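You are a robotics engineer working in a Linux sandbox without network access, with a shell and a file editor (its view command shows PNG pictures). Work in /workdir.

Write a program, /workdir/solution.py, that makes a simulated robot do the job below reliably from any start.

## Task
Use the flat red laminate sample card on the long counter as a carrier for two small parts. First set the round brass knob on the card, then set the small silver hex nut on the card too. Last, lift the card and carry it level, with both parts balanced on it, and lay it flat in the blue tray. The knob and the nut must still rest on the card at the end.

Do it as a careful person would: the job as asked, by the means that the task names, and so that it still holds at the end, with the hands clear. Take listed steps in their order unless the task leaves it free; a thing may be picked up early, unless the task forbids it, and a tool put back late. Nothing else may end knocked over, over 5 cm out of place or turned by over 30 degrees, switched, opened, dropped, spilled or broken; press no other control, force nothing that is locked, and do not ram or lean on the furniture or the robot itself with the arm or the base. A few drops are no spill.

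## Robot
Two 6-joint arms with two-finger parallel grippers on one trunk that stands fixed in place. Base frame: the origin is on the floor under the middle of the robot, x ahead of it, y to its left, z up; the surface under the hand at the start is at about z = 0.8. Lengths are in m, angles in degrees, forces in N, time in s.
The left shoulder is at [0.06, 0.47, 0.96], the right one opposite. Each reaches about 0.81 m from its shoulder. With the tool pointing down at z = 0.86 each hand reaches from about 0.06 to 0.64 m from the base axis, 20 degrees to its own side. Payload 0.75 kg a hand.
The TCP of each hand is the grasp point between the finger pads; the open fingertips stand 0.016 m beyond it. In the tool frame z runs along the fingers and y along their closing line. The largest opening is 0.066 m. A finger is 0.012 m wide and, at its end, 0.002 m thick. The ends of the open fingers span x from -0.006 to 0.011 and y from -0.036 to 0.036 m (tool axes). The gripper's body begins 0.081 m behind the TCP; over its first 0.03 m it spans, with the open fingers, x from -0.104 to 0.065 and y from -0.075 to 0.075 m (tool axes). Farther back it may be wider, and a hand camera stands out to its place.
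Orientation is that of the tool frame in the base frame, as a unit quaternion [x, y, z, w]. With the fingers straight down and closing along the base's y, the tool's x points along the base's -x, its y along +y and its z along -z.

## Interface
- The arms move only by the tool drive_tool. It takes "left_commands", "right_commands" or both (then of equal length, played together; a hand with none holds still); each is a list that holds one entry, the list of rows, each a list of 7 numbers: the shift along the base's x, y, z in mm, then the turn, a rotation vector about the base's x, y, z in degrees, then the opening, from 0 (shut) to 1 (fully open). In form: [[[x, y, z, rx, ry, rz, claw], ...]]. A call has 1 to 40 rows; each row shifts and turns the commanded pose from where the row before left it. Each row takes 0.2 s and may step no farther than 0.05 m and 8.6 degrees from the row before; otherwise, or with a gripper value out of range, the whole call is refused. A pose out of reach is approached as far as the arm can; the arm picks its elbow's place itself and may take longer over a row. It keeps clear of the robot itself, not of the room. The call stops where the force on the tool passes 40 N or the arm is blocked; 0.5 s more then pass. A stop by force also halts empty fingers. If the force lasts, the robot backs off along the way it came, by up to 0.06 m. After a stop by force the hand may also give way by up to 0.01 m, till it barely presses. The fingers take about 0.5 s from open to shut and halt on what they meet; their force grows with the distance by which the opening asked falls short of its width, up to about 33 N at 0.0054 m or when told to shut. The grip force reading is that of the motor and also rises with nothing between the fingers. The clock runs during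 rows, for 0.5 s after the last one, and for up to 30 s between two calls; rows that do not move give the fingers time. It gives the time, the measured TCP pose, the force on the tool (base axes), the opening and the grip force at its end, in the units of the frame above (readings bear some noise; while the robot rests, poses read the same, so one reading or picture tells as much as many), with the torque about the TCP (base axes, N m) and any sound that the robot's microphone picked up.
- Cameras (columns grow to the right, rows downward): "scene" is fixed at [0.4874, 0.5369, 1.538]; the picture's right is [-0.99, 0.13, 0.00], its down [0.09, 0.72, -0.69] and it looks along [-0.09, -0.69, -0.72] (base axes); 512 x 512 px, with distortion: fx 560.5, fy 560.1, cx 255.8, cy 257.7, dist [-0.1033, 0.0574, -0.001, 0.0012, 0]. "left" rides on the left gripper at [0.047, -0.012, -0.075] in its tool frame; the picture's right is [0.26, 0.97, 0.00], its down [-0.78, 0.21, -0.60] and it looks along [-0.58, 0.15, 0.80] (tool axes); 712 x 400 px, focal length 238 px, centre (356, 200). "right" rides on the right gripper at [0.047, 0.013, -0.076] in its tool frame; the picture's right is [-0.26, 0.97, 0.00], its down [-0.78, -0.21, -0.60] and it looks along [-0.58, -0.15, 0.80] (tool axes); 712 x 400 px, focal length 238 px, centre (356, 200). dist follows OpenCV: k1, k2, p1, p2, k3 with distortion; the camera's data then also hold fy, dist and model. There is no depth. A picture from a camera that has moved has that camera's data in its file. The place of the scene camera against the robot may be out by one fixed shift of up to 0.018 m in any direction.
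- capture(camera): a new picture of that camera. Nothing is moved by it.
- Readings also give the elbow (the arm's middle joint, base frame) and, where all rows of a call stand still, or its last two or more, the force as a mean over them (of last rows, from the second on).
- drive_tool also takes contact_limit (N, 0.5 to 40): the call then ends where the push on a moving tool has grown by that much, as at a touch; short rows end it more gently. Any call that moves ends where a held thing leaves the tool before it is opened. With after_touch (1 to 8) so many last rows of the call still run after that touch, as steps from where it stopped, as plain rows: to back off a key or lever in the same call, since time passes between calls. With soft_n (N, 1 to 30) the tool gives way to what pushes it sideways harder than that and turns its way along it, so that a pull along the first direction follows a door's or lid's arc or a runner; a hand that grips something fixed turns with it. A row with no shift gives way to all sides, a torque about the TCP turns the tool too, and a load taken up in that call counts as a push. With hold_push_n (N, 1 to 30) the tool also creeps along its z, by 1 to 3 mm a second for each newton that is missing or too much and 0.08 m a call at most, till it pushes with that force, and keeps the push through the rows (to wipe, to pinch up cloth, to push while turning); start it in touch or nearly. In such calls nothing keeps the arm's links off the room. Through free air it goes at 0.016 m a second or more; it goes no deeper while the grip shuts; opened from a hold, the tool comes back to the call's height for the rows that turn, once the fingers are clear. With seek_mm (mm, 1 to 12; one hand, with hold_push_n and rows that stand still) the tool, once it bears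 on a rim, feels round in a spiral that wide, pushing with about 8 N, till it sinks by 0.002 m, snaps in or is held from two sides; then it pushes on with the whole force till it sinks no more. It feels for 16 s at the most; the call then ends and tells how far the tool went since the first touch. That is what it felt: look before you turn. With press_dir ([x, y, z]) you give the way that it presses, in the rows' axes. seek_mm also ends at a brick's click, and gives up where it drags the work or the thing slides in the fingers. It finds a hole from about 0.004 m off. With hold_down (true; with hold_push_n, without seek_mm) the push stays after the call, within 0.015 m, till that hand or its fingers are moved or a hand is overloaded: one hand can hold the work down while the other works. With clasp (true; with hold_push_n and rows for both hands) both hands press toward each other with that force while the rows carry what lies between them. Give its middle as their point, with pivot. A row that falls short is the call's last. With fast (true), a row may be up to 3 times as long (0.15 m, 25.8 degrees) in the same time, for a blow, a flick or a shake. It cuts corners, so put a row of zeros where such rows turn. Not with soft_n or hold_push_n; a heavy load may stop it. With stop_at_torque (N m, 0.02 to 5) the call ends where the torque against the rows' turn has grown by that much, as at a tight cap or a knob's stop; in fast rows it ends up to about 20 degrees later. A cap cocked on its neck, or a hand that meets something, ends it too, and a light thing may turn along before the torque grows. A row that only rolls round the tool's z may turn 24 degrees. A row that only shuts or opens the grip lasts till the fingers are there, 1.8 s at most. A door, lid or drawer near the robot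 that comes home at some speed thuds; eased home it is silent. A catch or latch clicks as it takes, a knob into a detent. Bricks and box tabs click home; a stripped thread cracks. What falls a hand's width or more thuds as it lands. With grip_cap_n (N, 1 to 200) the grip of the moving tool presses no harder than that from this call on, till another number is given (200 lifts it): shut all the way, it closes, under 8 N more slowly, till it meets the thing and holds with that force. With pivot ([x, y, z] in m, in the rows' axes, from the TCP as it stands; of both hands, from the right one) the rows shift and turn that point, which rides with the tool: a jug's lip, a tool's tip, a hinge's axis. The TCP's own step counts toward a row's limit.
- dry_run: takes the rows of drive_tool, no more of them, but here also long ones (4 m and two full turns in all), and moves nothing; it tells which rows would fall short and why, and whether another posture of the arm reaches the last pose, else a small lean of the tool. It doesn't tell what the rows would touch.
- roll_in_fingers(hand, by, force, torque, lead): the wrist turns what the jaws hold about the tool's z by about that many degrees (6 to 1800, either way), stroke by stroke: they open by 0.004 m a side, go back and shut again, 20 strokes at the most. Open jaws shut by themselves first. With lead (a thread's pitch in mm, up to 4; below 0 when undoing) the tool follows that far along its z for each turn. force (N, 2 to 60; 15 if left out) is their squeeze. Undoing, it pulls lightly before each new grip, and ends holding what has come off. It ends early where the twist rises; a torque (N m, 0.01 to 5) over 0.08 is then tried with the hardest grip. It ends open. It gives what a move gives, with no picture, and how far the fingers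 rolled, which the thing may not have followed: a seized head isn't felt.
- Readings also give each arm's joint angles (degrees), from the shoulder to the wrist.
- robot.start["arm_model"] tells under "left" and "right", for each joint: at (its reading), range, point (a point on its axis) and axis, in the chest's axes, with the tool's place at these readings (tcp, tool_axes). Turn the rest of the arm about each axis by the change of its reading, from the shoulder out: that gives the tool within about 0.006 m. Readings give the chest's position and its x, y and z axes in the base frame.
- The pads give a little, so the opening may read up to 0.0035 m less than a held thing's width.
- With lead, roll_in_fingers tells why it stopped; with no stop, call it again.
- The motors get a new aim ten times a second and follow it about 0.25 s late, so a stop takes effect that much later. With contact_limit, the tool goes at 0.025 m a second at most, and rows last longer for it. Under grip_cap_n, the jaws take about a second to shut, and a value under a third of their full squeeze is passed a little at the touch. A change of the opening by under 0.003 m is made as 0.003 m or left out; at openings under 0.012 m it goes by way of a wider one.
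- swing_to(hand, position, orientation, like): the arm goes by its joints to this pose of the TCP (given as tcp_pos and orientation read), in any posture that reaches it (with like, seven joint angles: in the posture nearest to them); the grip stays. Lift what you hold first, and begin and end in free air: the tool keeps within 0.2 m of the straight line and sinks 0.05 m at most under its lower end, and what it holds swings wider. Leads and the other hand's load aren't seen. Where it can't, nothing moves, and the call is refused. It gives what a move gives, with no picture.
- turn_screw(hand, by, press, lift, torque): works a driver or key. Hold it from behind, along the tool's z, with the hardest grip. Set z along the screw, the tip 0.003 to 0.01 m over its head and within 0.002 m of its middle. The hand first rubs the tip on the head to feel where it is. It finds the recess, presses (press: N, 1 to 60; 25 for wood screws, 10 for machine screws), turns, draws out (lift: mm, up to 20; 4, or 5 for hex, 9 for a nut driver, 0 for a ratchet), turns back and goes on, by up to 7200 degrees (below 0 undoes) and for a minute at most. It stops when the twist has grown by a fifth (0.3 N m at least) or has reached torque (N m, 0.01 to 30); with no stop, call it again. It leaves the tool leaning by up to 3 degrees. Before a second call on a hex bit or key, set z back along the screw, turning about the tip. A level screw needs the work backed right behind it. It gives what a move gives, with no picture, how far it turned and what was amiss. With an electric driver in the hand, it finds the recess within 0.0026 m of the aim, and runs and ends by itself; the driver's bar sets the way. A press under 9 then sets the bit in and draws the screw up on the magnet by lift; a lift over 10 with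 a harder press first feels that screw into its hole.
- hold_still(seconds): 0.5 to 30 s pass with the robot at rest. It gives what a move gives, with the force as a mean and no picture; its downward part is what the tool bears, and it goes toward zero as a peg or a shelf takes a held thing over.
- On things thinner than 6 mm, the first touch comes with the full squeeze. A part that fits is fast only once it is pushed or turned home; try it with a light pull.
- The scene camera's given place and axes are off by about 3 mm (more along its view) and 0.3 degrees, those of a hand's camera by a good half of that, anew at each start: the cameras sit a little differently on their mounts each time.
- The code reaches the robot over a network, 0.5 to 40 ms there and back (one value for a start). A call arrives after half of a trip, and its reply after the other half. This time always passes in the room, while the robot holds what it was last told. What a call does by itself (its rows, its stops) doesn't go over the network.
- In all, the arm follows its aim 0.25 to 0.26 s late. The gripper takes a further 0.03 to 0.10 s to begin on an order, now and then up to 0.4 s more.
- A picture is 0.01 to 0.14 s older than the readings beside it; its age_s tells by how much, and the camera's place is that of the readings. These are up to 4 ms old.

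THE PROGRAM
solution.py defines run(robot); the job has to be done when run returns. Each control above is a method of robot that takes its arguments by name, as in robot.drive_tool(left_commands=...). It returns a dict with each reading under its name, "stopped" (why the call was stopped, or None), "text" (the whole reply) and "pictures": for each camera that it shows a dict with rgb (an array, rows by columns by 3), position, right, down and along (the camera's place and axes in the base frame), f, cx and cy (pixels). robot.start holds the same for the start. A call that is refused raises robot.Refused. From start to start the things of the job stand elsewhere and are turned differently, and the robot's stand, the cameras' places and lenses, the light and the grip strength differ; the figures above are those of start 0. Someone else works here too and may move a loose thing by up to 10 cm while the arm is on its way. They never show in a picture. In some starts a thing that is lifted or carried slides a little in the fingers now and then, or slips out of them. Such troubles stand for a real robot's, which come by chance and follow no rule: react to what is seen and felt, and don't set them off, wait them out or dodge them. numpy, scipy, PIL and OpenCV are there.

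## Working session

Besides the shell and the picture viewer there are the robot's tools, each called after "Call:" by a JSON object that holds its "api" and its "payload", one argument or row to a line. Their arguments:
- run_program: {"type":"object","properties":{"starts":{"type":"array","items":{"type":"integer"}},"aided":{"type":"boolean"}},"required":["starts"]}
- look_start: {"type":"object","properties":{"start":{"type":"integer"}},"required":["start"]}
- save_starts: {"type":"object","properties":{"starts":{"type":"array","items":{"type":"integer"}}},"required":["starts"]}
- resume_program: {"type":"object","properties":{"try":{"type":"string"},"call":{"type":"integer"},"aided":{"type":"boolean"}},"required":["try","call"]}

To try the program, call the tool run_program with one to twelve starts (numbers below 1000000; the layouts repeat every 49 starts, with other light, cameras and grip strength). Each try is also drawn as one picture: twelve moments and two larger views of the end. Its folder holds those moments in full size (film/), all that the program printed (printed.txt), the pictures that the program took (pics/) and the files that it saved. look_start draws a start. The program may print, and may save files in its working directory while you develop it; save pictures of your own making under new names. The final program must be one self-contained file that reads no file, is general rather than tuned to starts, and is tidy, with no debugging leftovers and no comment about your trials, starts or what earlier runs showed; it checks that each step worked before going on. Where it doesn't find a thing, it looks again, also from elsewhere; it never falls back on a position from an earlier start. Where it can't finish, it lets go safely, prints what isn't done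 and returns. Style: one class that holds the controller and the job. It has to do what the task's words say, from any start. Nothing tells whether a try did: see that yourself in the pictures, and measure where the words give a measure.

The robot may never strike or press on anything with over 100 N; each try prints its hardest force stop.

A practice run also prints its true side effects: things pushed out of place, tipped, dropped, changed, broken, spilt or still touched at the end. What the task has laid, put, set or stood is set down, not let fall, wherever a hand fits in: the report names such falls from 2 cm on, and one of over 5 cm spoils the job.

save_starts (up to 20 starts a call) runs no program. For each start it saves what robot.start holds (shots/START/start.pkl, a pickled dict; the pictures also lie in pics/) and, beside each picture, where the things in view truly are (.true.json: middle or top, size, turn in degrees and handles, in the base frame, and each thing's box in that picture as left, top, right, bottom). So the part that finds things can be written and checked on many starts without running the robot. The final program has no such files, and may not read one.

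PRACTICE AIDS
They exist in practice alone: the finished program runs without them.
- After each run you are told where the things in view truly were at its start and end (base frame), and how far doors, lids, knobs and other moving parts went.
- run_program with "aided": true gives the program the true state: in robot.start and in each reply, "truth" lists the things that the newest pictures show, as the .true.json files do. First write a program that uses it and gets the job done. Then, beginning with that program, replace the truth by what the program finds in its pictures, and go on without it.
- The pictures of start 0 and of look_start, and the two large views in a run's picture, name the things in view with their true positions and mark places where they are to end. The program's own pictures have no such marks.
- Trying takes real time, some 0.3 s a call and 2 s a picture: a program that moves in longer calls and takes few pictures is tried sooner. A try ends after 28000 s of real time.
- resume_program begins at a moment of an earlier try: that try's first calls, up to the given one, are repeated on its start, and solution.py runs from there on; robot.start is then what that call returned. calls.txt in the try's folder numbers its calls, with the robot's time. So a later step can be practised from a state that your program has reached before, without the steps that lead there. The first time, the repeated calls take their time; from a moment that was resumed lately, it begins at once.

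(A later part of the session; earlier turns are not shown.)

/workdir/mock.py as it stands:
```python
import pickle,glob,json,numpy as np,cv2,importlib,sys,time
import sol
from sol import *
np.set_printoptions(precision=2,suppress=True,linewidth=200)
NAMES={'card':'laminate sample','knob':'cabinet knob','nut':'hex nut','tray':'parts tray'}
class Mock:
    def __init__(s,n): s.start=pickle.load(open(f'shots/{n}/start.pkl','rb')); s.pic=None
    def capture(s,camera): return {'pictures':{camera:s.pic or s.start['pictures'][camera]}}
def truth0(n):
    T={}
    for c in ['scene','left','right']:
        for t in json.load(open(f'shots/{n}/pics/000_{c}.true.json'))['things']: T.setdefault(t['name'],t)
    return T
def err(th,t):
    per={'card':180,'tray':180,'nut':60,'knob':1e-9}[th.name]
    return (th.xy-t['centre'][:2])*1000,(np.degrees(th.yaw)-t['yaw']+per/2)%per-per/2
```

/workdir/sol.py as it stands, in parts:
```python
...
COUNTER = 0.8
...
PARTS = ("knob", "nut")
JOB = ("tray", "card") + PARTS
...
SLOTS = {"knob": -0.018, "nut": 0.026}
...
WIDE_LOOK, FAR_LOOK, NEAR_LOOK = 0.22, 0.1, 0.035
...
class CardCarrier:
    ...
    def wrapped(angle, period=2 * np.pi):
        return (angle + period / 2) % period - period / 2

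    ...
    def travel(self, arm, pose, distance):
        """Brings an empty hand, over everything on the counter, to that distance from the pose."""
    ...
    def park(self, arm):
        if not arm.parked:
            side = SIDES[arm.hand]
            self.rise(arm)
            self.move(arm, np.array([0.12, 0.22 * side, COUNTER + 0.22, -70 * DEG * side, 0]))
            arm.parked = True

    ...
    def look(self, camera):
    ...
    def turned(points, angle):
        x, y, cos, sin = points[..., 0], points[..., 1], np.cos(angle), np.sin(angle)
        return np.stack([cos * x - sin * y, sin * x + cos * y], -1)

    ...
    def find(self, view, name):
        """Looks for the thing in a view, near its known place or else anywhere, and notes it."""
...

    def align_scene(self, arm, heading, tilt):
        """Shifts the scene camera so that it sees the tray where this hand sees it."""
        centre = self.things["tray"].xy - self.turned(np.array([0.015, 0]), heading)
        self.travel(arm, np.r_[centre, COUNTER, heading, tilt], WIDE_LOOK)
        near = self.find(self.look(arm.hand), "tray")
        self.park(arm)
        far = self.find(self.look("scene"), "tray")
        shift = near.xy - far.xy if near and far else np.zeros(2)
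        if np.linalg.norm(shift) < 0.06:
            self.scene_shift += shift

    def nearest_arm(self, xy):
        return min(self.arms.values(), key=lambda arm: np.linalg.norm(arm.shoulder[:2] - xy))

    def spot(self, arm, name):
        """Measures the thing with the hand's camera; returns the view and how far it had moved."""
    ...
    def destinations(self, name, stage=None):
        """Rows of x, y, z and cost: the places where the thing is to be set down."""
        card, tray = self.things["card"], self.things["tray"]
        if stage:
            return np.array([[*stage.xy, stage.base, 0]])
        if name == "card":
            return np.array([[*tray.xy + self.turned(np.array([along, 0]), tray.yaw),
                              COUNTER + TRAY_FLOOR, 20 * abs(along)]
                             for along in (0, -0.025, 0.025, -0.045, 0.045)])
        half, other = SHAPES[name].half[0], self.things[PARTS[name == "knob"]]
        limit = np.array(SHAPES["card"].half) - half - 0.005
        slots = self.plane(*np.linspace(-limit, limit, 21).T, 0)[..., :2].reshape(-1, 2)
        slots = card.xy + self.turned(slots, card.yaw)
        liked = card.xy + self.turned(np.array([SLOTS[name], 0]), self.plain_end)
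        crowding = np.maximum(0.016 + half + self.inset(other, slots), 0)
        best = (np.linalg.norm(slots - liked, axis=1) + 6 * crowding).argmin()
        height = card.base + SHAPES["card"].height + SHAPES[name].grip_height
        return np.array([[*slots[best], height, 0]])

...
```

```bash
cd /workdir && sed -n 760,1040p sol.py; cat dev.py; cat t7.py
```

```text
        wrist = position - WRIST * turn[..., 2] - arm.shoulder
        reach, bearing = np.linalg.norm(wrist, axis=1), np.arctan2(wrist[:, 1], wrist[:, 0])
        slope = np.arcsin(wrist[:, 2] / reach) - np.arccos(np.minimum(
            (reach ** 2 + FOREARM ** 2 - UPPER_ARM ** 2) / (2 * reach * FOREARM), 1))
        forearm = np.c_[self.turned(np.outer(np.cos(slope), [1, 0]), bearing), np.sin(slope)]
        bend = np.arccos((forearm * turn[..., 2]).sum(1))
        twist = np.abs(poses[:, 3] - bearing)
        room = self.room(self.hand_points(poses, opening), ignored)
        strains = np.maximum(0, [
            (reach - EASY_REACH) / 0.04, (reach - LONG_REACH) / 0.006, poses[:, 4] / (47 * DEG),
            (poses[:, 4] - 40 * DEG) / (8 * DEG), twist / (165 * DEG),
            (35 * DEG - bend) / (12 * DEG), (1 - room) / 0.6, (0.35 - room) / 0.1])
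        cost = cost + (strains ** 2).sum(0)
        cost[(reach > FULL_REACH) | (twist > 115 * DEG)] = np.inf
        return poses.reshape(len(tilts), -1, 5), cost.reshape(len(tilts), -1)

    def put_options(self, arm, name, stage, headings, tilts):
        if stage:
            headings = [stage.yaw, stage.yaw + np.pi]
        return self.options(arm, self.destinations(name, stage), headings, tilts,
                            SHAPES[name].widths[1] + 0.008, [name, "card"] + self.load(name))

    def plan(self, name, stage=None, like=None):
        """The easiest way for one hand to take the thing and set it down with the same tilt.
        Given an earlier plan, it keeps that arm and changes as little as it can."""
        thing, shape = self.things[name], SHAPES[name]
        askew = shape.fit * self.wrapped(HEADINGS, shape.symmetry) ** 2
        headings, askew = thing.yaw + HEADINGS[askew < 5], askew[askew < 5]
        grips, best = self.grips(name), Record(cost=np.inf)
        for arm in [like.arm] if like else self.arms.values():
            takes, take_cost = self.options(arm, grips, headings, TILTS, shape.opening, [name])
            takes[..., 2] += shape.grip_height
            take_cost += np.tile(askew, len(grips))
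            if like:
                take_cost += np.abs(takes - like.take) @ [5, 5, 0, 1, 2]
            for failed in self.setbacks:
                if failed.name == name and failed.arm is arm:
                    apart = np.abs(takes - failed.take)
                    take_cost += (apart[..., :2].max(-1) < 0.04) * (0.5 + 2 * (apart[..., 3] < 0.4))
            puts, put_cost = self.put_options(arm, name, stage, HEADINGS, TILTS)
            cost = (take_cost[:, :, None] + put_cost[:, None]
                    + 0.1 * (takes[:, :, None, 3] - puts[:, None, :, 3]) ** 2)
            tilt, take, put = np.unravel_index(cost.argmin(), cost.shape)
            if cost.min() < min(best.cost, 40):
                best = Record(cost=cost.min(), name=name, stage=stage, arm=arm,
                              take=takes[tilt, take], put=puts[tilt, put])
        return best

    def better_place(self, names):
        """The card as it would lie at a free place from which the job is easier, if there is one.
        A card that lacks a part does not stay in the tray."""
        card = self.things["card"]
        best, least = None, sum(self.plan(name).cost for name in names) - 3
        if card.base > COUNTER and names != ["card"]:
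            least = np.inf
        riders = self.load("card")
        if any(self.inset(card, self.things[name].xy) > -0.01 for name in names[:-1]):
            return None
        others = [thing for name, thing in self.things.items() if name not in ["card"] + riders]
        for xy in STAGES:
            if least < 1 or max(self.inset(thing, xy) for thing in others) > -0.08:
                continue
            for yaw in HEADINGS[:12:2]:
                stage = Record(name="card", xy=xy, yaw=yaw, base=COUNTER)
                cost = self.plan("card", stage).cost
                if cost < least:
                    things = self.things
                    self.things = {**things, **self.relocated("card", [*card.xy, card.base, card.yaw],
                                                              [*xy, COUNTER, yaw])}
                    cost += sum(self.plan(name).cost for name in names)
                    self.things = things
                if cost < least:
                    best, least = stage, cost
        return best

    def relocated(self, name, start, end):
        """The thing and its load as they lie once a grip on it has gone from start to end."""
        turn, things = end[3] - start[3], [self.things[key] for key in [name] + self.load(name)]
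        return {thing.name: Record(name=thing.name, yaw=thing.yaw + turn,
                                   xy=end[:2] + self.turned(thing.xy - start[:2], turn),
                                   base=thing.base + end[2] - start[2]) for thing in things}

    # ---------------------------------------------------------------- handling

    def take(self, plan):
        """Homes in on the thing, shuts the fingers on it and checks that they hold it.
        Returns the plan as it then stands, or None if the thing is out of this arm's reach."""
        arm, name, shape = plan.arm, plan.name, SHAPES[plan.name]
        distance = NEAR_LOOK if name == "card" else FAR_LOOK
        for _ in range(10):
            self.attempt = plan
            if distance:
                self.travel(arm, plan.take, distance)
                self.set_fingers(arm, shape.opening)
            else:
                self.touch_down(arm, plan.take - shape.grip_height * UP)
                if shape.grip_height:
                    grip = arm.goal + shape.grip_height * UP
                    self.move(arm, grip + 0.008 * UP, pace=0.008)
                    self.move(arm, grip, pace=0.003)
            moved = self.spot(arm, name)[1]
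            plan = self.plan(name, plan.stage, plan)
            if plan.cost == np.inf:
                return None
            if not distance:
                miss = plan.take - self.hand_pose(arm)
                miss[:2] = self.turned(miss[:2], -plan.take[3])
                if np.all(np.abs(miss[:3]) < [0.0035, 0.005, 0.004]):
                    break
                self.move(arm, arm.goal + 0.02 * UP, pace=0.006)
            turn = np.abs(plan.take[3:] - arm.goal[3:]).max()
            near = distance <= NEAR_LOOK and turn < 8 * DEG and moved < 0.008
            distance = FAR_LOOK if moved > 0.03 else 0 if near else NEAR_LOOK
        else:
            raise RuntimeError(f"the fingers do not get around the {name}")
        plan.take[3:] = arm.goal[3:]
        plan.put[4] = arm.goal[4]
        self.set_fingers(arm, *np.arange(shape.opening, shape.widths[0], -0.004), shape.shut)
        arm.held, arm.grip, arm.refuge = name, plan.take, plan.take
        if not self.holds(arm):
            raise RuntimeError(f"the fingers missed the {name}")
        self.attempt = None
        return plan

    def lowest_height(self, arm, pose):
        """How low the hand and what it holds can pass at this pose."""
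        shape, thing = SHAPES[arm.held], self.relocated(arm.held, arm.grip, pose)[arm.held]
        rim = thing.xy + self.turned(self.footprint(arm.held), thing.yaw)
        rim = np.vstack([rim, (rim + np.roll(rim, 1, 0)) / 2])
        pose = np.r_[pose[:2], shape.grip_height, pose[3:]]
        points = np.vstack([self.hand_points(pose[None], shape.widths[1])[0],
                            np.c_[rim, np.zeros(len(rim))]])
        heights = np.arange(SKIM, CRUISE, 0.002)
        room = self.room(points + heights[:, None, None] * UP[:3],
                         [arm.held] + self.load(arm.held), 0.01)
        enough = np.clip(room[heights < COUNTER + 0.07].max(), 0.4, 0.99)
        return heights[np.argmax(room >= enough)] + shape.grip_height

    def carry(self, arm, pose):
        """Lifts the held thing and carries it in one smooth move till it is above the pose,
        low over the counter and over all that is in the way."""
        count = int(np.linalg.norm((pose - arm.goal) * [1, 1, 0, 0.2, 0]) / 0.018) + 2
        way = np.linspace(arm.goal, pose, count)
        heights = np.array([self.lowest_height(arm, stop) for stop in way])
        apart = np.abs(np.arange(count) - np.arange(count)[:, None])
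        way[:, 2] = (heights - 0.016 * apart).max(1)
        if way[0, 2] > arm.goal[2] + 0.003:
            self.move(arm, way[0], pace=0.008)
        self.move(arm, *way[1:], pace=0.025)

    def retarget(self, plan, pose):
        """Looks at the place where the held thing is to go; returns the pose for it now."""
        arm, name = plan.arm, plan.name
        if name == "card":
            self.find(self.look("scene"), "tray")
        elif not self.find(self.look(arm.hand), "card"):
            self.find(self.look("scene"), "card")
        poses, costs = self.put_options(arm, name, plan.stage, pose[3] + HEADINGS, [pose[4]])
        costs = costs[0] + np.abs(poses[0] - pose) @ [20, 20, 0, 1, 0]
        if costs.min() > 40:
            raise RuntimeError(f"the {arm.hand} arm cannot set the {name} down at its place")
        return poses[0, costs.argmin()]

    def deliver(self, plan):
        """Carries the held thing to its place, minding that the place may have moved."""
        arm, pose = plan.arm, plan.put
        if plan.name == "card":
            pose = self.retarget(plan, pose)
        for _ in range(6):
            self.carry(arm, pose)
            pose = self.retarget(plan, pose)
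            if np.linalg.norm((pose - arm.goal) * [1, 1, 0, 0.1, 0]) < 0.008:
                return pose
        raise RuntimeError(f"the {plan.name} does not get to its place")

    def release(self, arm):
        """Opens the fingers a little and draws them up and away."""
        arm.held = None
        self.set_fingers(arm, min(self.reading[arm.hand + "_width"] + 0.012, FULL_OPENING))
        self.move(arm, arm.goal + 0.03 * UP, pace=0.005)
        self.rise(arm)

    def transfer(self, name, stage=None):
        """Takes the thing and sets it down where it belongs, or the card at a staging place.
        Returns early if a closer look shows that the step has to be planned anew."""
        names, first = self.to_do(), self.plan(name, stage)
        if first.cost == np.inf:
            raise RuntimeError(f"no arm can move the {name}")
        if name == "card" and not stage:
            self.align_scene(first.arm, *first.put[3:])
        self.inspect(first.arm, *(first.take if name == "card" else first.put)[3:])
        plan = self.plan(name, stage, first)
        if self.to_do() != names or plan.cost > first.cost + 8:
            return
        plan = self.take(plan)
        if plan:
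            pose = self.deliver(plan)
            self.touch_down(plan.arm, pose)
            self.release(plan.arm)
            self.things.update(self.relocated(name, plan.take, pose))

    # ---------------------------------------------------------------- the job

    def to_do(self):
        """The things that still have to be moved, in their order."""
        return [name for name in PARTS if not self.on_card(name)] + ["card"]

    def advance(self):
        """Does the next step; returns True once the whole job is seen to be done."""
        card = self.things["card"]
        if self.to_do() == ["card"] and self.in_tray():
            arm = self.nearest_arm(card.xy)
            self.inspect(arm, *(self.facing(arm, card.xy) if arm.parked else arm.goal)[3:])
            return self.to_do() == ["card"] and self.in_tray()
        names = self.to_do()
        stage = self.better_place(names)
        self.transfer("card" if stage else names[0], stage)
        return False

    def let_go(self):
        """Puts back whatever a hand still holds or, failing that, sets it down where it is."""
        for arm in self.arms.values():
            if arm.held and self.holds(arm):
                rest = self.support(arm.held, arm.goal[:2]) + SHAPES[arm.held].grip_height
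                pose, arm.refuge = arm.refuge, np.r_[arm.goal[:2], rest, arm.goal[3:]]
                self.carry(arm, pose)
                self.touch_down(arm, pose)
            if arm.held:
                self.release(arm)

    def recover(self):
        """Frees the hands and finds out anew how things stand."""
        self.let_go()
        self.survey()
        if not self.mapped:
            arm = self.nearest_arm(self.things["tray"].xy)
            self.align_scene(arm, *self.facing(arm, self.things["tray"].xy)[3:])
            for name in JOB:
                self.things[name].xy = self.things[name].xy + self.scene_shift
            self.find_sander()
            self.mapped = True

    def report(self):
        """Prints what is not done."""
        known = all(name in self.things for name in JOB)
        for name in PARTS:
            if not (known and self.on_card(name)):
                print(f"Not done: the {name} is not seen resting on the card.")
        print("Not done: the loaded card is not seen lying in the tray.")

    def work(self):
        done, lost = False, True
        for _ in range(ROUNDS):
            try:
                if lost:
                    self.recover()
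                done, lost = self.advance(), False
            except (RuntimeError, self.robot.Refused) as trouble:
                print(f"Looking again: {trouble}.")
                self.setbacks += [self.attempt] if self.attempt else []
                lost = True
            self.attempt = None
            if done:
                break
        try:
            self.let_go()
            for arm in self.arms.values():
                self.park(arm)
        except (RuntimeError, self.robot.Refused) as trouble:
            print(f"The hands could not be cleared: {trouble}.")
        if done:
            print("Done: the card lies in the tray with the knob and the nut on it.")
        else:
            self.report()


def run(robot):
    CardCarrier(robot).work()


# ======== development wrapper (never part of the final program) ========
import pickle, traceback
np.set_printoptions(precision=1, suppress=True, linewidth=220)
_N = {'card': 'laminate sample', 'knob': 'cabinet knob', 'nut': 'hex nut', 'tray': 'parts tray', 'sander': 'disc sander'}
_T = []
def _p(*a): _T.append(' '.join(map(str, a)))
_print = print
def print(*a): _p(*a); _print(*a)
class _Rec:
    def __init__(s, r): s.r = r; s.start = r.start; s.Refused = r.Refused; s.log = []; s.n = 0; s.T = {}; s.up(r.start)
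    def up(s, r):
        for t in r.get('truth') or []: s.T[t['name']] = t
    def drive_tool(s, **k):
        r = s.r.drive_tool(**k); s.n += 1; s.up(r); s.log.append(('drive', s.n, k, r))
        if r['stopped']: print('   STOP', s.n, r['stopped'][:90])
        return r
    def capture(s, **k):
        r = s.r.capture(**k); s.n += 1; s.up(r); s.log.append(('cap', s.n, k, dict(r, T=dict(s.T)))); return r
class Dev(CardCarrier):
    def tr(s, names=('card', 'knob', 'nut')):
        return ' '.join(f"{k}{np.array(t['centre'])*1000}y{t['yaw']:.0f}t{t['tilt']}" for k in names for t in [s.robot.T.get(_N[k])] if t)
    def move(s, arm, *poses, pace=0.03, free=True):
        pose = poses[-1]
        try: super().move(arm, *poses, pace=pace, free=free)
        finally:
            e = s.hand_pose(arm) - pose; r = s.reading
            s.robot.log.append(('move', s.robot.n, arm.hand, dict(pose=pose.copy(), err=e, free=free, held=arm.held, zeros=arm.zeros.copy(), trail=arm.trail.copy(), pace=pace)))
            _p(f"  {s.robot.n} t{r['clock']:.0f} {arm.hand[0]} {'go' if free else 'tc'} {pose[:3]*1000}{np.degrees(pose[3:])} e{e[:3]*1000}{np.degrees(e[3:])} F{np.array(r[arm.hand+'_ft_force'])} w{r[arm.hand+'_width']*1000:.1f}", s.tr([arm.held]) if arm.held else '')
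    def search(s, view, name, *a):
        th = super().search(view, name, *a); t = s.robot.T.get(_N[name])
        c = t and np.array(t['centre'][:2]) + (name == 'sander') * np.array([.049, -.078])
        _p(f"  {s.robot.n} search {view.arm.hand[0] if view.arm else 's'} {name} {th.xy*1000} s{th.score:.2f}", f"err{(th.xy-c)*1000}" if t else '')
        return th
    def refine(s, view, th):
        ok = super().refine(view, th); t = s.robot.T.get(_N[th.name])
        _p(f"  {s.robot.n} see {view.arm.hand[0] if view.arm else 's'} {th.name} ok={ok} {th.xy*1000} y{np.degrees(th.yaw):.0f} b{th.base:.3f} s{th.score:.2f}", f"err{(th.xy-t['centre'][:2])*1000}" if t else '', f"z{np.degrees(view.arm.zeros)}" if view.arm else '')
        return ok
    def transfer(s, name, stage=None):
        _p('TRANSFER', name, stage, s.tr()); _print('T', name, '(stage)' * bool(stage), end='; '); super().transfer(name, stage); _p('  after', s.tr())
    def touch_down(s, arm, pose):
        h = super().touch_down(arm, pose); _p(f'  TOUCH {h*1000:.1f}', s.tr()); return h
    def take(s, plan):
        _p(f'TAKE {plan.name} {plan.arm.hand} cost {plan.cost:.1f}')
        try: return super().take(plan)
        finally: _p(f"  GRIP w{s.reading[plan.arm.hand+'_width']*1000:.1f} f{s.reading[plan.arm.hand+'_finger_force']}", s.tr())
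def run(robot):
    r = _Rec(robot)
    try: Dev(r).work()
    except Exception: print(traceback.format_exc())
    pickle.dump((r.start, r.log), open('log.pkl', 'wb'))
    open('trace.txt', 'w').write('\n'.join(_T) + '\n')
from mock import *
def setup(n):
    m=Mock(n); J=CardCarrier(m); T=truth0(n)
    if 'hex nut' not in T: T['hex nut']=dict(centre=[.5,-.05,0],yaw=0)
    for k,nm in NAMES.items(): J.things[k]=Record(name=k,xy=np.array(T[nm]['centre'][:2]),yaw=np.radians(T[nm]['yaw']+(30 if k=='nut' else 0)),base=.8)
    if 'disc sander' in T: J.things['sander']=Record(name='sander',xy=np.array(T['disc sander']['centre'][:2])+[.049,-.078],yaw=0,base=.8)
    for a in J.arms.values(): a.parked=True
    return J
def show(p): return 'none' if p.cost==np.inf else f'{p.arm.hand[0]} {p.cost:.1f} t{np.degrees(p.take[4]):.0f} h{np.degrees(p.take[3]):.0f}>{np.degrees(p.put[3]):.0f}'
if __name__=='__main__':
  for n in range(49):
    J=setup(n); t0=time.time()
    o=' | '.join(show(J.plan(k)) for k in('knob','nut','card'))
    st=J.better_place(J.to_do())
    if st:
        o+=f'  STAGE {st.xy} {np.degrees(st.yaw):.0f} '+show(J.plan('card',st))
        J.things['card']=st
        o+=' :: '+' | '.join(show(J.plan(k)) for k in('knob','nut','card'))
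    print(n,o,'%.0fs'%(time.time()-t0))
```

```bash
cd /workdir && python3 - <<'E'
s=open('sol.py').read()
old=s[s.index('    def align_scene('):s.index('    def nearest_arm(')]
new='''    def align_scene(self, arm, heading, tilt):
        """Shifts the scene camera so that it sees the tray where this hand sees it."""
        for _ in range(3):
            before = self.things["tray"].xy
            centre = before - self.turned(np.array([0.015, 0]), heading)
            self.travel(arm, np.r_[centre, COUNTER, heading, tilt], WIDE_LOOK)
            near = self.find(self.look(arm.hand), "tray")
            self.park(arm)
            far = self.find(self.look("scene"), "tray")
            if near and far and np.linalg.norm(far.xy - before) < 0.015:
                self.scene_shift += near.xy - far.xy
                self.things["tray"] = near
                return

'''
s=s.replace(old,new)
s=s.replace('''            for name in JOB:
                self.things[name].xy = self.things[name].xy + self.scene_shift
''','''            for name in ("card",) + PARTS:
                self.things[name].xy = self.things[name].xy + self.scene_shift
''')
s=s.replace('''        liked = card.xy + self.turned(np.array([SLOTS[name], 0]), self.plain_end)
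''','''        plain_end = self.plain_end + self.wrapped(card.yaw - self.plain_end, np.pi)
        liked = card.xy + self.turned(np.array([SLOTS[name], 0]), plain_end)
''')
open('sol.py','w').write(s)
E
cat mock.py | head -60; time python3 t7.py
```

```text
import pickle,glob,json,numpy as np,cv2,importlib,sys,time
import sol
from sol import *
np.set_printoptions(precision=2,suppress=True,linewidth=200)
NAMES={'card':'laminate sample','knob':'cabinet knob','nut':'hex nut','tray':'parts tray'}
class Mock:
    def __init__(s,n): s.start=pickle.load(open(f'shots/{n}/start.pkl','rb')); s.pic=None
    def capture(s,camera): return {'pictures':{camera:s.pic or s.start['pictures'][camera]}}
def truth0(n):
    T={}
    for c in ['scene','left','right']:
        for t in json.load(open(f'shots/{n}/pics/000_{c}.true.json'))['things']: T.setdefault(t['name'],t)
    return T
def err(th,t):
    per={'card':180,'tray':180,'nut':60,'knob':1e-9}[th.name]
    return (th.xy-t['centre'][:2])*1000,(np.degrees(th.yaw)-t['yaw']+per/2)%per-per/2
0 l 0.7 t20 h20>-45 | l 2.3 t40 h-60>-90 | r 0.3 t15 h12>15 0s
1 l 0.8 t25 h2>-45 | l 1.4 t35 h-50>-60 | r 2.2 t30 h-6>-30 1s
2 l 1.3 t35 h-6>-45 | r 7.3 t45 h71>45 | r 2.3 t40 h36>75 0s
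3 r 0.4 t20 h65>60 | r 0.8 t25 h70>75 | r 0.0 t0 h28>15 0s
4 l 0.0 t5 h-62>-60 | l 0.6 t25 h-42>-30 | r 0.0 t0 h35>30 0s
5 l 0.5 t20 h-14>-45 | r 1.0 t30 h28>15 | r 0.6 t15 h97>90 0s
6 l 0.4 t20 h-38>-60 | r 1.0 t25 h9>15 | r 0.2 t0 h-23>0 0s
7 l 0.2 t15 h-36>-45 | r 0.1 t10 h70>60 | r 0.1 t5 h54>30 0s
8 l 0.1 t10 h-54>-60 | r 0.9 t25 h53>45 | r 0.1 t0 h26>30 0s
9 l 1.1 t30 h-35>-45 | l 4.8 t45 h-44>-75 | r 3.5 t35 h55>-15  STAGE [ 0.38 -0.09] 0 r 2.4 t40 h55>0 :: r 0.2 t15 h55>60 | r 1.3 t35 h16>0 | r 0.1 t0 h0>15 2s
10 r 0.1 t10 h54>60 | l 1.3 t35 h-46>-30 | r 0.0 t0 h28>30 0s
11 r 0.3 t15 h57>45 | r 2.2 t40 h36>0 | r 0.1 t0 h70>45 0s
12 l 1.1 t30 h-34>-15 | r 2.9 t40 h51>90 | r 0.4 t15 h24>45 11s
13 l 0.6 t20 h-9>-45 | r 1.0 t30 h19>30 | r 0.2 t5 h74>30 0s
14 l 0.1 t10 h-57>-60 | l 2.5 t40 h-68>-90 | r 0.1 t5 h11>15 0s
15 l 0.7 t25 h-5>-45 | l 1.2 t30 h-3>-45 | r 4.5 t35 h-7>60  STAGE [0.38 0.  ] 90 l 1.6 t30 h-7>-90 :: l 0.1 t5 h-50>-60 | l 0.2 t15 h-63>-60 | r 0.2 t10 h90>45 5s
16 l 0.5 t20 h-65>-60 | r 0.6 t20 h18>30 | r 0.1 t0 h88>60 0s
17 l 1.6 t35 h-4>-60 | l 3.1 t40 h-27>-30 | r 0.1 t5 h79>45 10s
18 l 0.1 t10 h-50>-45 | l 1.6 t35 h-32>-15 | r 13.8 t45 h-0>90  STAGE [0.38 0.  ] 0 l 0.6 t15 h0>0 :: l 0.1 t10 h-50>-60 | r 0.7 t25 h28>45 | r 0.3 t10 h0>15 6s
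19 l 1.7 t30 h36>-60 | r 0.3 t15 h53>75 | r 0.3 t0 h-26>0 0s
20 l 0.0 t5 h-45>-45 | r 0.7 t15 h44>60 | r 0.3 t10 h67>45 0s
21 l 0.0 t0 h-45>-45 | r 1.1 t30 h38>30 | r 1.6 t20 h127>75 0s
22 l 0.3 t15 h-24>-60 | l 1.7 t35 h-55>-90 | r 0.1 t0 h86>45 0s
23 l 0.0 t5 h-37>-45 | l 2.1 t40 h-25>0 | r 4.2 t40 h71>120  STAGE [0.38 0.  ] 90 l 0.4 t10 h-109>-90 :: l 0.1 t5 h-37>-45 | l 2.1 t40 h-25>-15 | r 0.2 t10 h90>60 6s
24 r 1.1 t30 h57>60 | r 0.2 t15 h60>45 | r 0.5 t10 h102>60 0s
25 l 0.9 t20 h56>-15 | l 1.0 t30 h-34>-15 | r 4.3 t30 h81>120  STAGE [0.38 0.03] 60 l 0.7 t15 h-99>-120 :: l 0.9 t20 h56>-15 | l 1.0 t30 h-34>-15 | r 0.4 t15 h60>45 5s
26 l 0.1 t10 h-56>-60 | r 2.3 t40 h19>0 | r 0.3 t10 h3>30 0s
27 l 0.2 t15 h-54>-60 | l 2.0 t40 h-34>-15 | r 0.3 t5 h-19>15 0s
28 r 0.2 t15 h67>60 | l 0.3 t15 h-43>-60 | r 0.1 t0 h83>45 0s
29 l 0.4 t20 h-62>-45 | l 2.3 t40 h-19>0 | r 7.9 t45 h38>105 5s
30 r 0.7 t25 h71>75 | l 1.1 t30 h-45>-60 | r 0.1 t5 h-1>15 0s
31 r 0.2 t15 h52>45 | r 0.8 t25 h47>75 | r 0.4 t0 h-53>-15 0s
32 r 0.4 t20 h40>45 | r 0.2 t15 h28>45 | r 1.6 t20 h113>105 0s
33 r 5.6 t45 h61>75 | r 1.3 t30 h63>45 | r 1.2 t25 h56>60  STAGE [0.38 0.03] 30 r 0.9 t30 h56>30 :: l 0.2 t0 h-74>-60 | r 0.6 t25 h63>60 | r 0.4 t15 h30>45 3s
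34 l 0.3 t15 h-56>-60 | r 0.3 t15 h63>60 | r 0.2 t0 h-22>0 0s
35 r 0.4 t20 h58>45 | r 4.0 t45 h44>75 | r 0.7 t25 h55>60 6s
36 l 0.1 t10 h-36>-45 | r 0.6 t25 h58>60 | r 0.2 t10 h74>45 0s
37 r 1.4 t35 h82>45 | l 3.3 t40 h-19>-45 | r 5.7 t45 h97>75  STAGE [ 0.38 -0.03] 90 l 3.8 t45 h-83>-90 :: l 0.2 t10 h-53>-60 | l 1.0 t30 h-34>-45 | r 0.1 t5 h90>60 5s
38 l 0.8 t25 h-34>-45 | r 2.4 t35 h40>45 | r 1.9 t35 h75>105 9s
39 l 0.6 t20 h-13>-60 | r 0.1 t10 h52>60 | r 0.0 t0 h25>30 0s
40 l 2.1 t40 h8>-45 | l 3.9 t40 h-27>-45 | r 0.9 t20 h7>45  STAGE [ 0.38 -0.03] 30 r 0.7 t25 h7>30 :: l 0.8 t20 h23>-30 | l 2.1 t40 h-27>-15 | r 0.0 t5 h30>30 11s
41 l 1.4 t35 h-80>-45 | l 2.5 t40 h6>-45 | none  STAGE [0.38 0.  ] 90 l 2.3 t40 h-70>-90 :: l 0.1 t5 h-35>-45 | l 0.6 t25 h-54>-60 | r 0.3 t10 h90>60 6s
42 r 0.7 t25 h57>60 | r 0.3 t15 h36>30 | r 0.2 t0 h91>45 0s
43 l 0.0 t5 h-41>-45 | l 2.6 t40 h-43>15 | l 3.3 t30 h-105>-45 1s
44 r 0.2 t15 h51>45 | l 1.1 t30 h-56>-75 | r 0.6 t20 h71>90 0s
45 l 1.1 t20 h35>-60 | r 0.4 t20 h30>30 | r 0.1 t0 h76>45 0s
46 l 0.6 t20 h-9>-60 | l 0.9 t30 h-56>-60 | r 0.4 t0 h126>60 0s
47 l 0.1 t10 h-44>-60 | l 2.5 t40 h-33>-15 | r 0.0 t0 h34>30 0s
48 l 4.4 t45 h26>-45 | r 0.7 t25 h67>45 | r 2.0 t30 h-21>60  STAGE [0.38 0.03] 30 r 1.8 t30 h-21>30 :: l 1.1 t20 h56>-15 | r 0.5 t20 h67>60 | r 0.4 t15 h30>45 3s
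real	1m42.258s
user	1m36.827s
sys	0m5.144s
```

```bash
cd /workdir && cp sol.py sol_v4.py && cat sol.py dev.py > solution.py && python3 -c "import solution"
```

```text
(no output)
```

Call:
{"api": "run_program", "payload": {
  "starts": [19,87,59,90,94,37,40,41,48,43,17,38],
  "aided": true
}}

```text
start 19: the program ran to its end; ended at 195 s after 138 calls; force stops 0; side effects: none; picture: runs/016_start19/film.png
truly, at the start (base frame, m): cabinet knob middle [0.438, 0.123, 0.813], turned 36.0 degrees; laminate sample middle [0.306, -0.147, 0.803], turned 154.0 degrees; hex nut middle [0.505, -0.075, 0.803], turned -37.0 degrees; parts tray middle [0.397, -0.376, 0.82], turned -125.0 degrees; disc sander switch middle [0.376, 0.33, 0.871], slid to -0.0 (shut 0.0, open 0.012); disc sander middle [0.373, 0.336, 0.856], turned -58.0 degrees; masonry bit middle [0.67, -0.001, 0.805], turned -82.0 degrees
truly, at the end (base frame, m): cabinet knob middle [0.386, -0.377, 0.823], turned -9.0 degrees; laminate sample middle [0.406, -0.377, 0.807], turned 179.0 degrees; hex nut middle [0.433, -0.378, 0.813], turned -22.0 degrees; parts tray middle [0.398, -0.376, 0.82], turned -125.0 degrees; disc sander switch middle [0.376, 0.33, 0.871], slid to -0.0 (shut 0.0, open 0.012); disc sander middle [0.373, 0.336, 0.856], turned -58.0 degrees
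truly, parts that move: disc sander switch slides from 0 (shut) to 12 (open) mm: -0 at the start, -0 to -0 on the way, -0 at the end
T knob ; Looking again: the knob is not where it was.
T knob ; T nut ; T card ; Done: the card lies in the tray with the knob and the nut on it.

start 87: the program ran to its end; ended at 218 s after 150 calls; force stops 0; side effects: none; picture: runs/016_start87/film.png
truly, at the start (base frame, m): cabinet knob middle [0.579, 0.121, 0.813], turned 131.0 degrees; laminate sample middle [0.508, 0.023, 0.803], turned 75.0 degrees; hex nut middle [0.609, -0.07, 0.803], turned 10.0 degrees; parts tray middle [0.537, -0.285, 0.82], turned 29.0 degrees; chalk line reel middle [0.373, 0.695, 0.813], turned -80.0 degrees; disc sander switch middle [0.426, 0.43, 0.871], slid to -0.0 (shut 0.0, open 0.012); disc sander middle [0.423, 0.436, 0.856], turned -58.0 degrees
truly, at the end (base frame, m): cabinet knob middle [0.544, -0.276, 0.823], turned 155.0 degrees; laminate sample middle [0.541, -0.293, 0.807], turned 104.0 degrees; hex nut middle [0.548, -0.317, 0.813], turned 29.0 degrees; parts tray middle [0.537, -0.285, 0.82], turned 29.0 degrees; disc sander switch middle [0.426, 0.43, 0.871], slid to -0.0 (shut 0.0, open 0.012); disc sander middle [0.423, 0.436, 0.856], turned -58.0 degrees
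truly, parts that move: disc sander switch slides from 0 (shut) to 12 (open) mm: -0 at the start, -0 to -0 on the way, -0 at the end
T knob ; T nut ; T card ; Done: the card lies in the tray with the knob and the nut on it.

start 59: the program ran to its end; ended at 190 s after 142 calls; force stops 0; side effects: none; picture: runs/016_start59/film.png
truly, at the start (base frame, m): cabinet knob middle [0.347, 0.023, 0.813], turned 54.0 degrees; laminate sample middle [0.334, -0.079, 0.803], turned 28.0 degrees; hex nut middle [0.546, 0.003, 0.803], turned -76.0 degrees; parts tray middle [0.514, -0.244, 0.82], turned 74.0 degrees; masonry bit middle [0.67, 0.099, 0.805], turned -82.0 degrees; disc sander middle [0.373, 0.436, 0.856], turned -58.0 degrees
truly, at the end (base frame, m): cabinet knob middle [0.521, -0.235, 0.823], turned 53.0 degrees; laminate sample middle [0.507, -0.245, 0.807], turned 32.0 degrees; hex nut middle [0.485, -0.257, 0.813], turned -56.0 degrees; parts tray middle [0.515, -0.243, 0.82], turned 75.0 degrees; disc sander switch middle [0.376, 0.43, 0.871], slid to -0.0 (shut 0.0, open 0.012); disc sander middle [0.373, 0.436, 0.856], turned -58.0 degrees
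truly, parts that move: disc sander switch slides from 0 (shut) to 12 (open) mm: -0 at the start, -0 to -0 on the way, -0 at the end
T knob ; T nut ; T card ; Done: the card lies in the tray with the knob and the nut on it.

start 90: the program ran to its end; ended at 279 s after 204 calls; force stops 0; side effects: none; picture: runs/016_start90/film.png
truly, at the start (base frame, m): cabinet knob middle [0.47, 0.143, 0.813], turned -141.0 degrees; laminate sample middle [0.564, 0.001, 0.803], turned -70.0 degrees; hex nut middle [0.577, 0.124, 0.803], turned 96.0 degrees; parts tray middle [0.501, -0.249, 0.82], turned -168.0 degrees; disc sander switch middle [0.376, 0.48, 0.871], slid to -0.0 (shut 0.0, open 0.012); disc sander middle [0.373, 0.486, 0.856], turned -58.0 degrees; masonry bit middle [0.67, 0.149, 0.805], turned -82.0 degrees
truly, at the end (base frame, m): cabinet knob middle [0.506, -0.26, 0.823], turned -171.0 degrees; laminate sample middle [0.513, -0.244, 0.807], turned -121.0 degrees; hex nut middle [0.528, -0.22, 0.813], turned 0.0 degrees; parts tray middle [0.501, -0.248, 0.82], turned -168.0 degrees; disc sander switch middle [0.376, 0.48, 0.871], slid to -0.0 (shut 0.0, open 0.012); disc sander middle [0.373, 0.486, 0.856], turned -58.0 degrees
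truly, parts that move: disc sander switch slides from 0 (shut) to 12 (open) mm: -0 at the start, -0 to -0 on the way, -0 at the end
T card (stage); T knob ; T nut ; Looking again: the nut is not where it was.
T nut ; Looking again: the nut is not where it was.
T nut ; T card ; Done: the card lies in the tray with the knob and the nut on it.

start 94: the program ran to its end; ended at 200 s after 144 calls; force stops 0; side effects: none; picture: runs/016_start94/film.png
truly, at the start (base frame, m): cabinet knob middle [0.472, 0.099, 0.813], turned 5.0 degrees; laminate sample middle [0.316, -0.074, 0.803], turned 76.0 degrees; hex nut middle [0.541, -0.083, 0.803], turned -125.0 degrees; parts tray middle [0.379, -0.377, 0.82], turned 70.0 degrees; disc sander switch middle [0.376, 0.33, 0.871], slid to -0.0 (shut 0.0, open 0.012); disc sander middle [0.373, 0.336, 0.856], turned -58.0 degrees; masonry bit middle [0.67, -0.001, 0.805], turned -82.0 degrees
truly, at the end (base frame, m): cabinet knob middle [0.379, -0.362, 0.823], turned -103.0 degrees; laminate sample middle [0.37, -0.375, 0.807], turned 46.0 degrees; hex nut middle [0.353, -0.392, 0.813], turned -118.0 degrees; parts tray middle [0.377, -0.375, 0.82], turned 70.0 degrees; disc sander switch middle [0.376, 0.33, 0.871], slid to -0.0 (shut 0.0, open 0.012); disc sander middle [0.373, 0.336, 0.856], turned -58.0 degrees
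truly, parts that move: disc sander switch slides from 0 (shut) to 12 (open) mm: -0 at the start, -0 to -0 on the way, -0 at the end
T knob ; T nut ; T card ; Done: the card lies in the tray with the knob and the nut on it.

start 37: the program ran to its end; ended at 356 s after 260 calls; force stops 0; side effects: none; picture: runs/016_start37/film.png
truly, at the start (base frame, m): cabinet knob middle [0.375, 0.104, 0.813], turned 82.0 degrees; laminate sample middle [0.545, -0.019, 0.803], turned 97.0 degrees; hex nut middle [0.586, 0.077, 0.803], turned -64.0 degrees; parts tray middle [0.417, -0.229, 0.82], turned 164.0 degrees; disc sander switch middle [0.426, 0.43, 0.871], slid to -0.0 (shut 0.0, open 0.012); disc sander middle [0.423, 0.436, 0.856], turned -58.0 degrees; masonry bit middle [0.72, 0.099, 0.805], turned -82.0 degrees
truly, at the end (base frame, m): cabinet knob middle [0.423, -0.224, 0.823], turned 68.0 degrees; laminate sample middle [0.409, -0.234, 0.807], turned 44.0 degrees; hex nut middle [0.396, -0.258, 0.813], turned -43.0 degrees; parts tray middle [0.418, -0.228, 0.82], turned 164.0 degrees; disc sander switch middle [0.426, 0.43, 0.871], slid to -0.0 (shut 0.0, open 0.012); disc sander middle [0.423, 0.436, 0.856], turned -58.0 degrees
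truly, parts that move: disc sander switch slides from 0 (shut) to 12 (open) mm: -0 at the start, -0 to -0 on the way, -0 at the end
T card (stage);    STOP 31 stopped in row 5 (left hand): the held thing left the tool; the commanded pose is now the 
Looking again: the card slipped out of the fingers.
T card (stage); T knob ; T nut ; T card ;    STOP 176 stopped in row 6 (right hand): the held thing left the tool; the commanded pose is now the
Looking again: the card slipped out of the fingers.
T card ;    STOP 203 stopped in row 7 (right hand): the held thing left the tool; the commanded pose is now the
Looking again: the card slipped out of the fingers.
T card ; Done: the card lies in the tray with the knob and the nut on it.

start 40: the program ran to its end; ended at 236 s after 167 calls; force stops 0; side effects: none; picture: runs/016_start40/film.png
truly, at the start (base frame, m): cabinet knob middle [0.45, 0.16, 0.813], turned 173.0 degrees; laminate sample middle [0.522, -0.063, 0.803], turned 7.0 degrees; hex nut middle [0.604, 0.033, 0.803], turned 63.0 degrees; parts tray middle [0.486, -0.317, 0.82], turned -68.0 degrees; disc sander switch middle [0.426, 0.38, 0.871], slid to -0.0 (shut 0.0, open 0.012); disc sander middle [0.423, 0.386, 0.856], turned -58.0 degrees; masonry bit middle [0.72, 0.049, 0.805], turned -82.0 degrees
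truly, at the end (base frame, m): cabinet knob middle [0.497, -0.31, 0.823], turned -172.0 degrees; laminate sample middle [0.482, -0.316, 0.807], turned 29.0 degrees; hex nut middle [0.457, -0.328, 0.813], turned 74.0 degrees; parts tray middle [0.487, -0.317, 0.82], turned -68.0 degrees; disc sander switch middle [0.426, 0.38, 0.871], slid to -0.0 (shut 0.0, open 0.012); disc sander middle [0.423, 0.386, 0.856], turned -58.0 degrees
truly, parts that move: disc sander switch slides from 0 (shut) to 12 (open) mm: -0 at the start, -0 to -0 on the way, -0 at the end
T card (stage); T knob ; T nut ; T card ; Done: the card lies in the tray with the knob and the nut on it.

start 41: the program ran to its end; ended at 213 s after 159 calls; force stops 0; side effects: none; picture: runs/016_start41/film.png
truly, at the start (base frame, m): cabinet knob middle [0.47, 0.143, 0.813], turned -140.0 degrees; laminate sample middle [0.564, 0.001, 0.803], turned -70.0 degrees; hex nut middle [0.577, 0.124, 0.803], turned 96.0 degrees; parts tray middle [0.501, -0.249, 0.82], turned -168.0 degrees; disc sander switch middle [0.376, 0.48, 0.871], slid to -0.0 (shut 0.0, open 0.012); disc sander middle [0.373, 0.486, 0.856], turned -58.0 degrees; masonry bit middle [0.67, 0.149, 0.805], turned -82.0 degrees
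truly, at the end (base frame, m): cabinet knob middle [0.499, -0.26, 0.823], turned 174.0 degrees; laminate sample middle [0.506, -0.246, 0.807], turned -121.0 degrees; hex nut middle [0.52, -0.223, 0.813], turned 59.0 degrees; parts tray middle [0.501, -0.249, 0.82], turned -168.0 degrees; disc sander switch middle [0.376, 0.48, 0.871], slid to -0.0 (shut 0.0, open 0.012); disc sander middle [0.373, 0.486, 0.856], turned -58.0 degrees
truly, parts that move: disc sander switch slides from 0 (shut) to 12 (open) mm: -0 at the start, -0 to -0 on the way, -0 at the end
T card (stage); T knob ; T nut ; T card ; Done: the card lies in the tray with the knob and the nut on it.

start 48: the program ran to its end; ended at 322 s after 239 calls; force stops 0; side effects: none; picture: runs/016_start48/film.png
truly, at the start (base frame, m): cabinet knob middle [0.434, 0.177, 0.813], turned 161.0 degrees; laminate sample middle [0.55, -0.091, 0.803], turned -21.0 degrees; hex nut middle [0.454, -0.043, 0.803], turned -83.0 degrees; parts tray middle [0.492, -0.355, 0.82], turned 156.0 degrees; disc sander switch middle [0.376, 0.38, 0.871], slid to -0.0 (shut 0.0, open 0.012); disc sander middle [0.373, 0.386, 0.856], turned -58.0 degrees; masonry bit middle [0.67, 0.049, 0.805], turned -82.0 degrees
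truly, at the end (base frame, m): cabinet knob middle [0.507, -0.353, 0.823], turned 125.0 degrees; laminate sample middle [0.496, -0.368, 0.807], turned 60.0 degrees; hex nut middle [0.484, -0.387, 0.813], turned -60.0 degrees; parts tray middle [0.491, -0.353, 0.82], turned 155.0 degrees; disc sander switch middle [0.376, 0.38, 0.871], slid to -0.0 (shut 0.0, open 0.012); disc sander middle [0.373, 0.386, 0.856], turned -58.0 degrees
truly, parts that move: disc sander switch slides from 0 (shut) to 12 (open) mm: -0 at the start, -0 to -0 on the way, -0 at the end
T card (stage);    STOP 31 stopped in row 3 (right hand): the held thing left the tool; the commanded pose is now the
Looking again: the card slipped out of the fingers.
T card (stage); T knob ; T nut ; T knob ; T card ; Done: the card lies in the tray with the knob and the nut on it.

start 43: the program ran to its end; ended at 177 s after 125 calls; force stops 0; side effects: none; picture: runs/016_start43/film.png
truly, at the start (base frame, m): cabinet knob middle [0.406, 0.136, 0.813], turned 34.0 degrees; laminate sample middle [0.506, 0.164, 0.803], turned 75.0 degrees; hex nut middle [0.614, 0.025, 0.803], turned 107.0 degrees; parts tray middle [0.359, -0.166, 0.82], turned 81.0 degrees; masonry bit middle [0.67, 0.149, 0.805], turned -82.0 degrees; disc sander middle [0.373, 0.486, 0.856], turned -58.0 degrees
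truly, at the end (base frame, m): cabinet knob middle [0.359, -0.111, 0.823], turned 94.0 degrees; laminate sample middle [0.369, -0.124, 0.807], turned 135.0 degrees; hex nut middle [0.389, -0.143, 0.813], turned 105.0 degrees; parts tray middle [0.359, -0.167, 0.82], turned 81.0 degrees; disc sander switch middle [0.376, 0.48, 0.871], slid to -0.0 (shut 0.0, open 0.012); disc sander middle [0.373, 0.486, 0.856], turned -58.0 degrees
truly, parts that move: disc sander switch slides from 0 (shut) to 12 (open) mm: -0 at the start, -0 to -0 on the way, -0 at the end
T knob ; T nut ; T card ; Done: the card lies in the tray with the knob and the nut on it.

start 17: the program ran to its end; ended at 218 s after 141 calls; force stops 0; side effects: none; picture: runs/016_start17/film.png
truly, at the start (base frame, m): cabinet knob middle [0.501, 0.091, 0.813], turned 71.0 degrees; laminate sample middle [0.441, -0.079, 0.803], turned -101.0 degrees; hex nut middle [0.631, 0.052, 0.803], turned 78.0 degrees; parts tray middle [0.428, -0.361, 0.82], turned -101.0 degrees; chalk line reel middle [0.323, 0.645, 0.813], turned -80.0 degrees; disc sander switch middle [0.376, 0.38, 0.871], slid to -0.0 (shut 0.0, open 0.012); disc sander middle [0.373, 0.386, 0.856], turned -58.0 degrees; masonry bit middle [0.67, 0.049, 0.805], turned -82.0 degrees
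truly, at the end (base frame, m): cabinet knob middle [0.416, -0.36, 0.823], turned 61.0 degrees; laminate sample middle [0.43, -0.351, 0.807], turned -135.0 degrees; hex nut middle [0.446, -0.331, 0.813], turned 58.0 degrees; parts tray middle [0.429, -0.361, 0.82], turned -101.0 degrees; disc sander switch middle [0.376, 0.38, 0.871], slid to -0.0 (shut 0.0, open 0.012); disc sander middle [0.373, 0.386, 0.856], turned -58.0 degrees
truly, parts that move: disc sander switch slides from 0 (shut) to 12 (open) mm: -0 at the start, -0 to -0 on the way, -0 at the end
T knob ; Looking again: the knob is not where it was.
T knob ; T nut ; T card ; Done: the card lies in the tray with the knob and the nut on it.

start 38: the program ran to its end; ended at 266 s after 178 calls; force stops 0; side effects: none; picture: runs/016_start38/film.png
truly, at the start (base frame, m): cabinet knob middle [0.579, 0.121, 0.813], turned 131.0 degrees; laminate sample middle [0.508, 0.023, 0.803], turned 75.0 degrees; hex nut middle [0.609, -0.07, 0.803], turned 10.0 degrees; parts tray middle [0.537, -0.285, 0.82], turned 29.0 degrees; chalk line reel middle [0.373, 0.695, 0.813], turned -80.0 degrees; disc sander switch middle [0.426, 0.43, 0.871], slid to -0.0 (shut 0.0, open 0.012); disc sander middle [0.423, 0.436, 0.856], turned -58.0 degrees
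truly, at the end (base frame, m): cabinet knob middle [0.537, -0.278, 0.823], turned 149.0 degrees; laminate sample middle [0.538, -0.293, 0.807], turned 104.0 degrees; hex nut middle [0.545, -0.32, 0.813], turned 39.0 degrees; parts tray middle [0.537, -0.285, 0.82], turned 29.0 degrees; disc sander switch middle [0.426, 0.43, 0.871], slid to -0.0 (shut 0.0, open 0.012); disc sander middle [0.423, 0.436, 0.856], turned -58.0 degrees
truly, parts that move: disc sander switch slides from 0 (shut) to 12 (open) mm: -0 at the start, -0 to -0 on the way, -0 at the end
T knob ; Looking again: the knob is not where it was.
T knob ; T nut ; T card ;    STOP 121 stopped in row 5 (right hand): the held thing left the tool; the commanded pose is now the
Looking again: the card slipped out of the fingers.
T card ; Done: the card lies in the tray with the knob and the nut on it.
```

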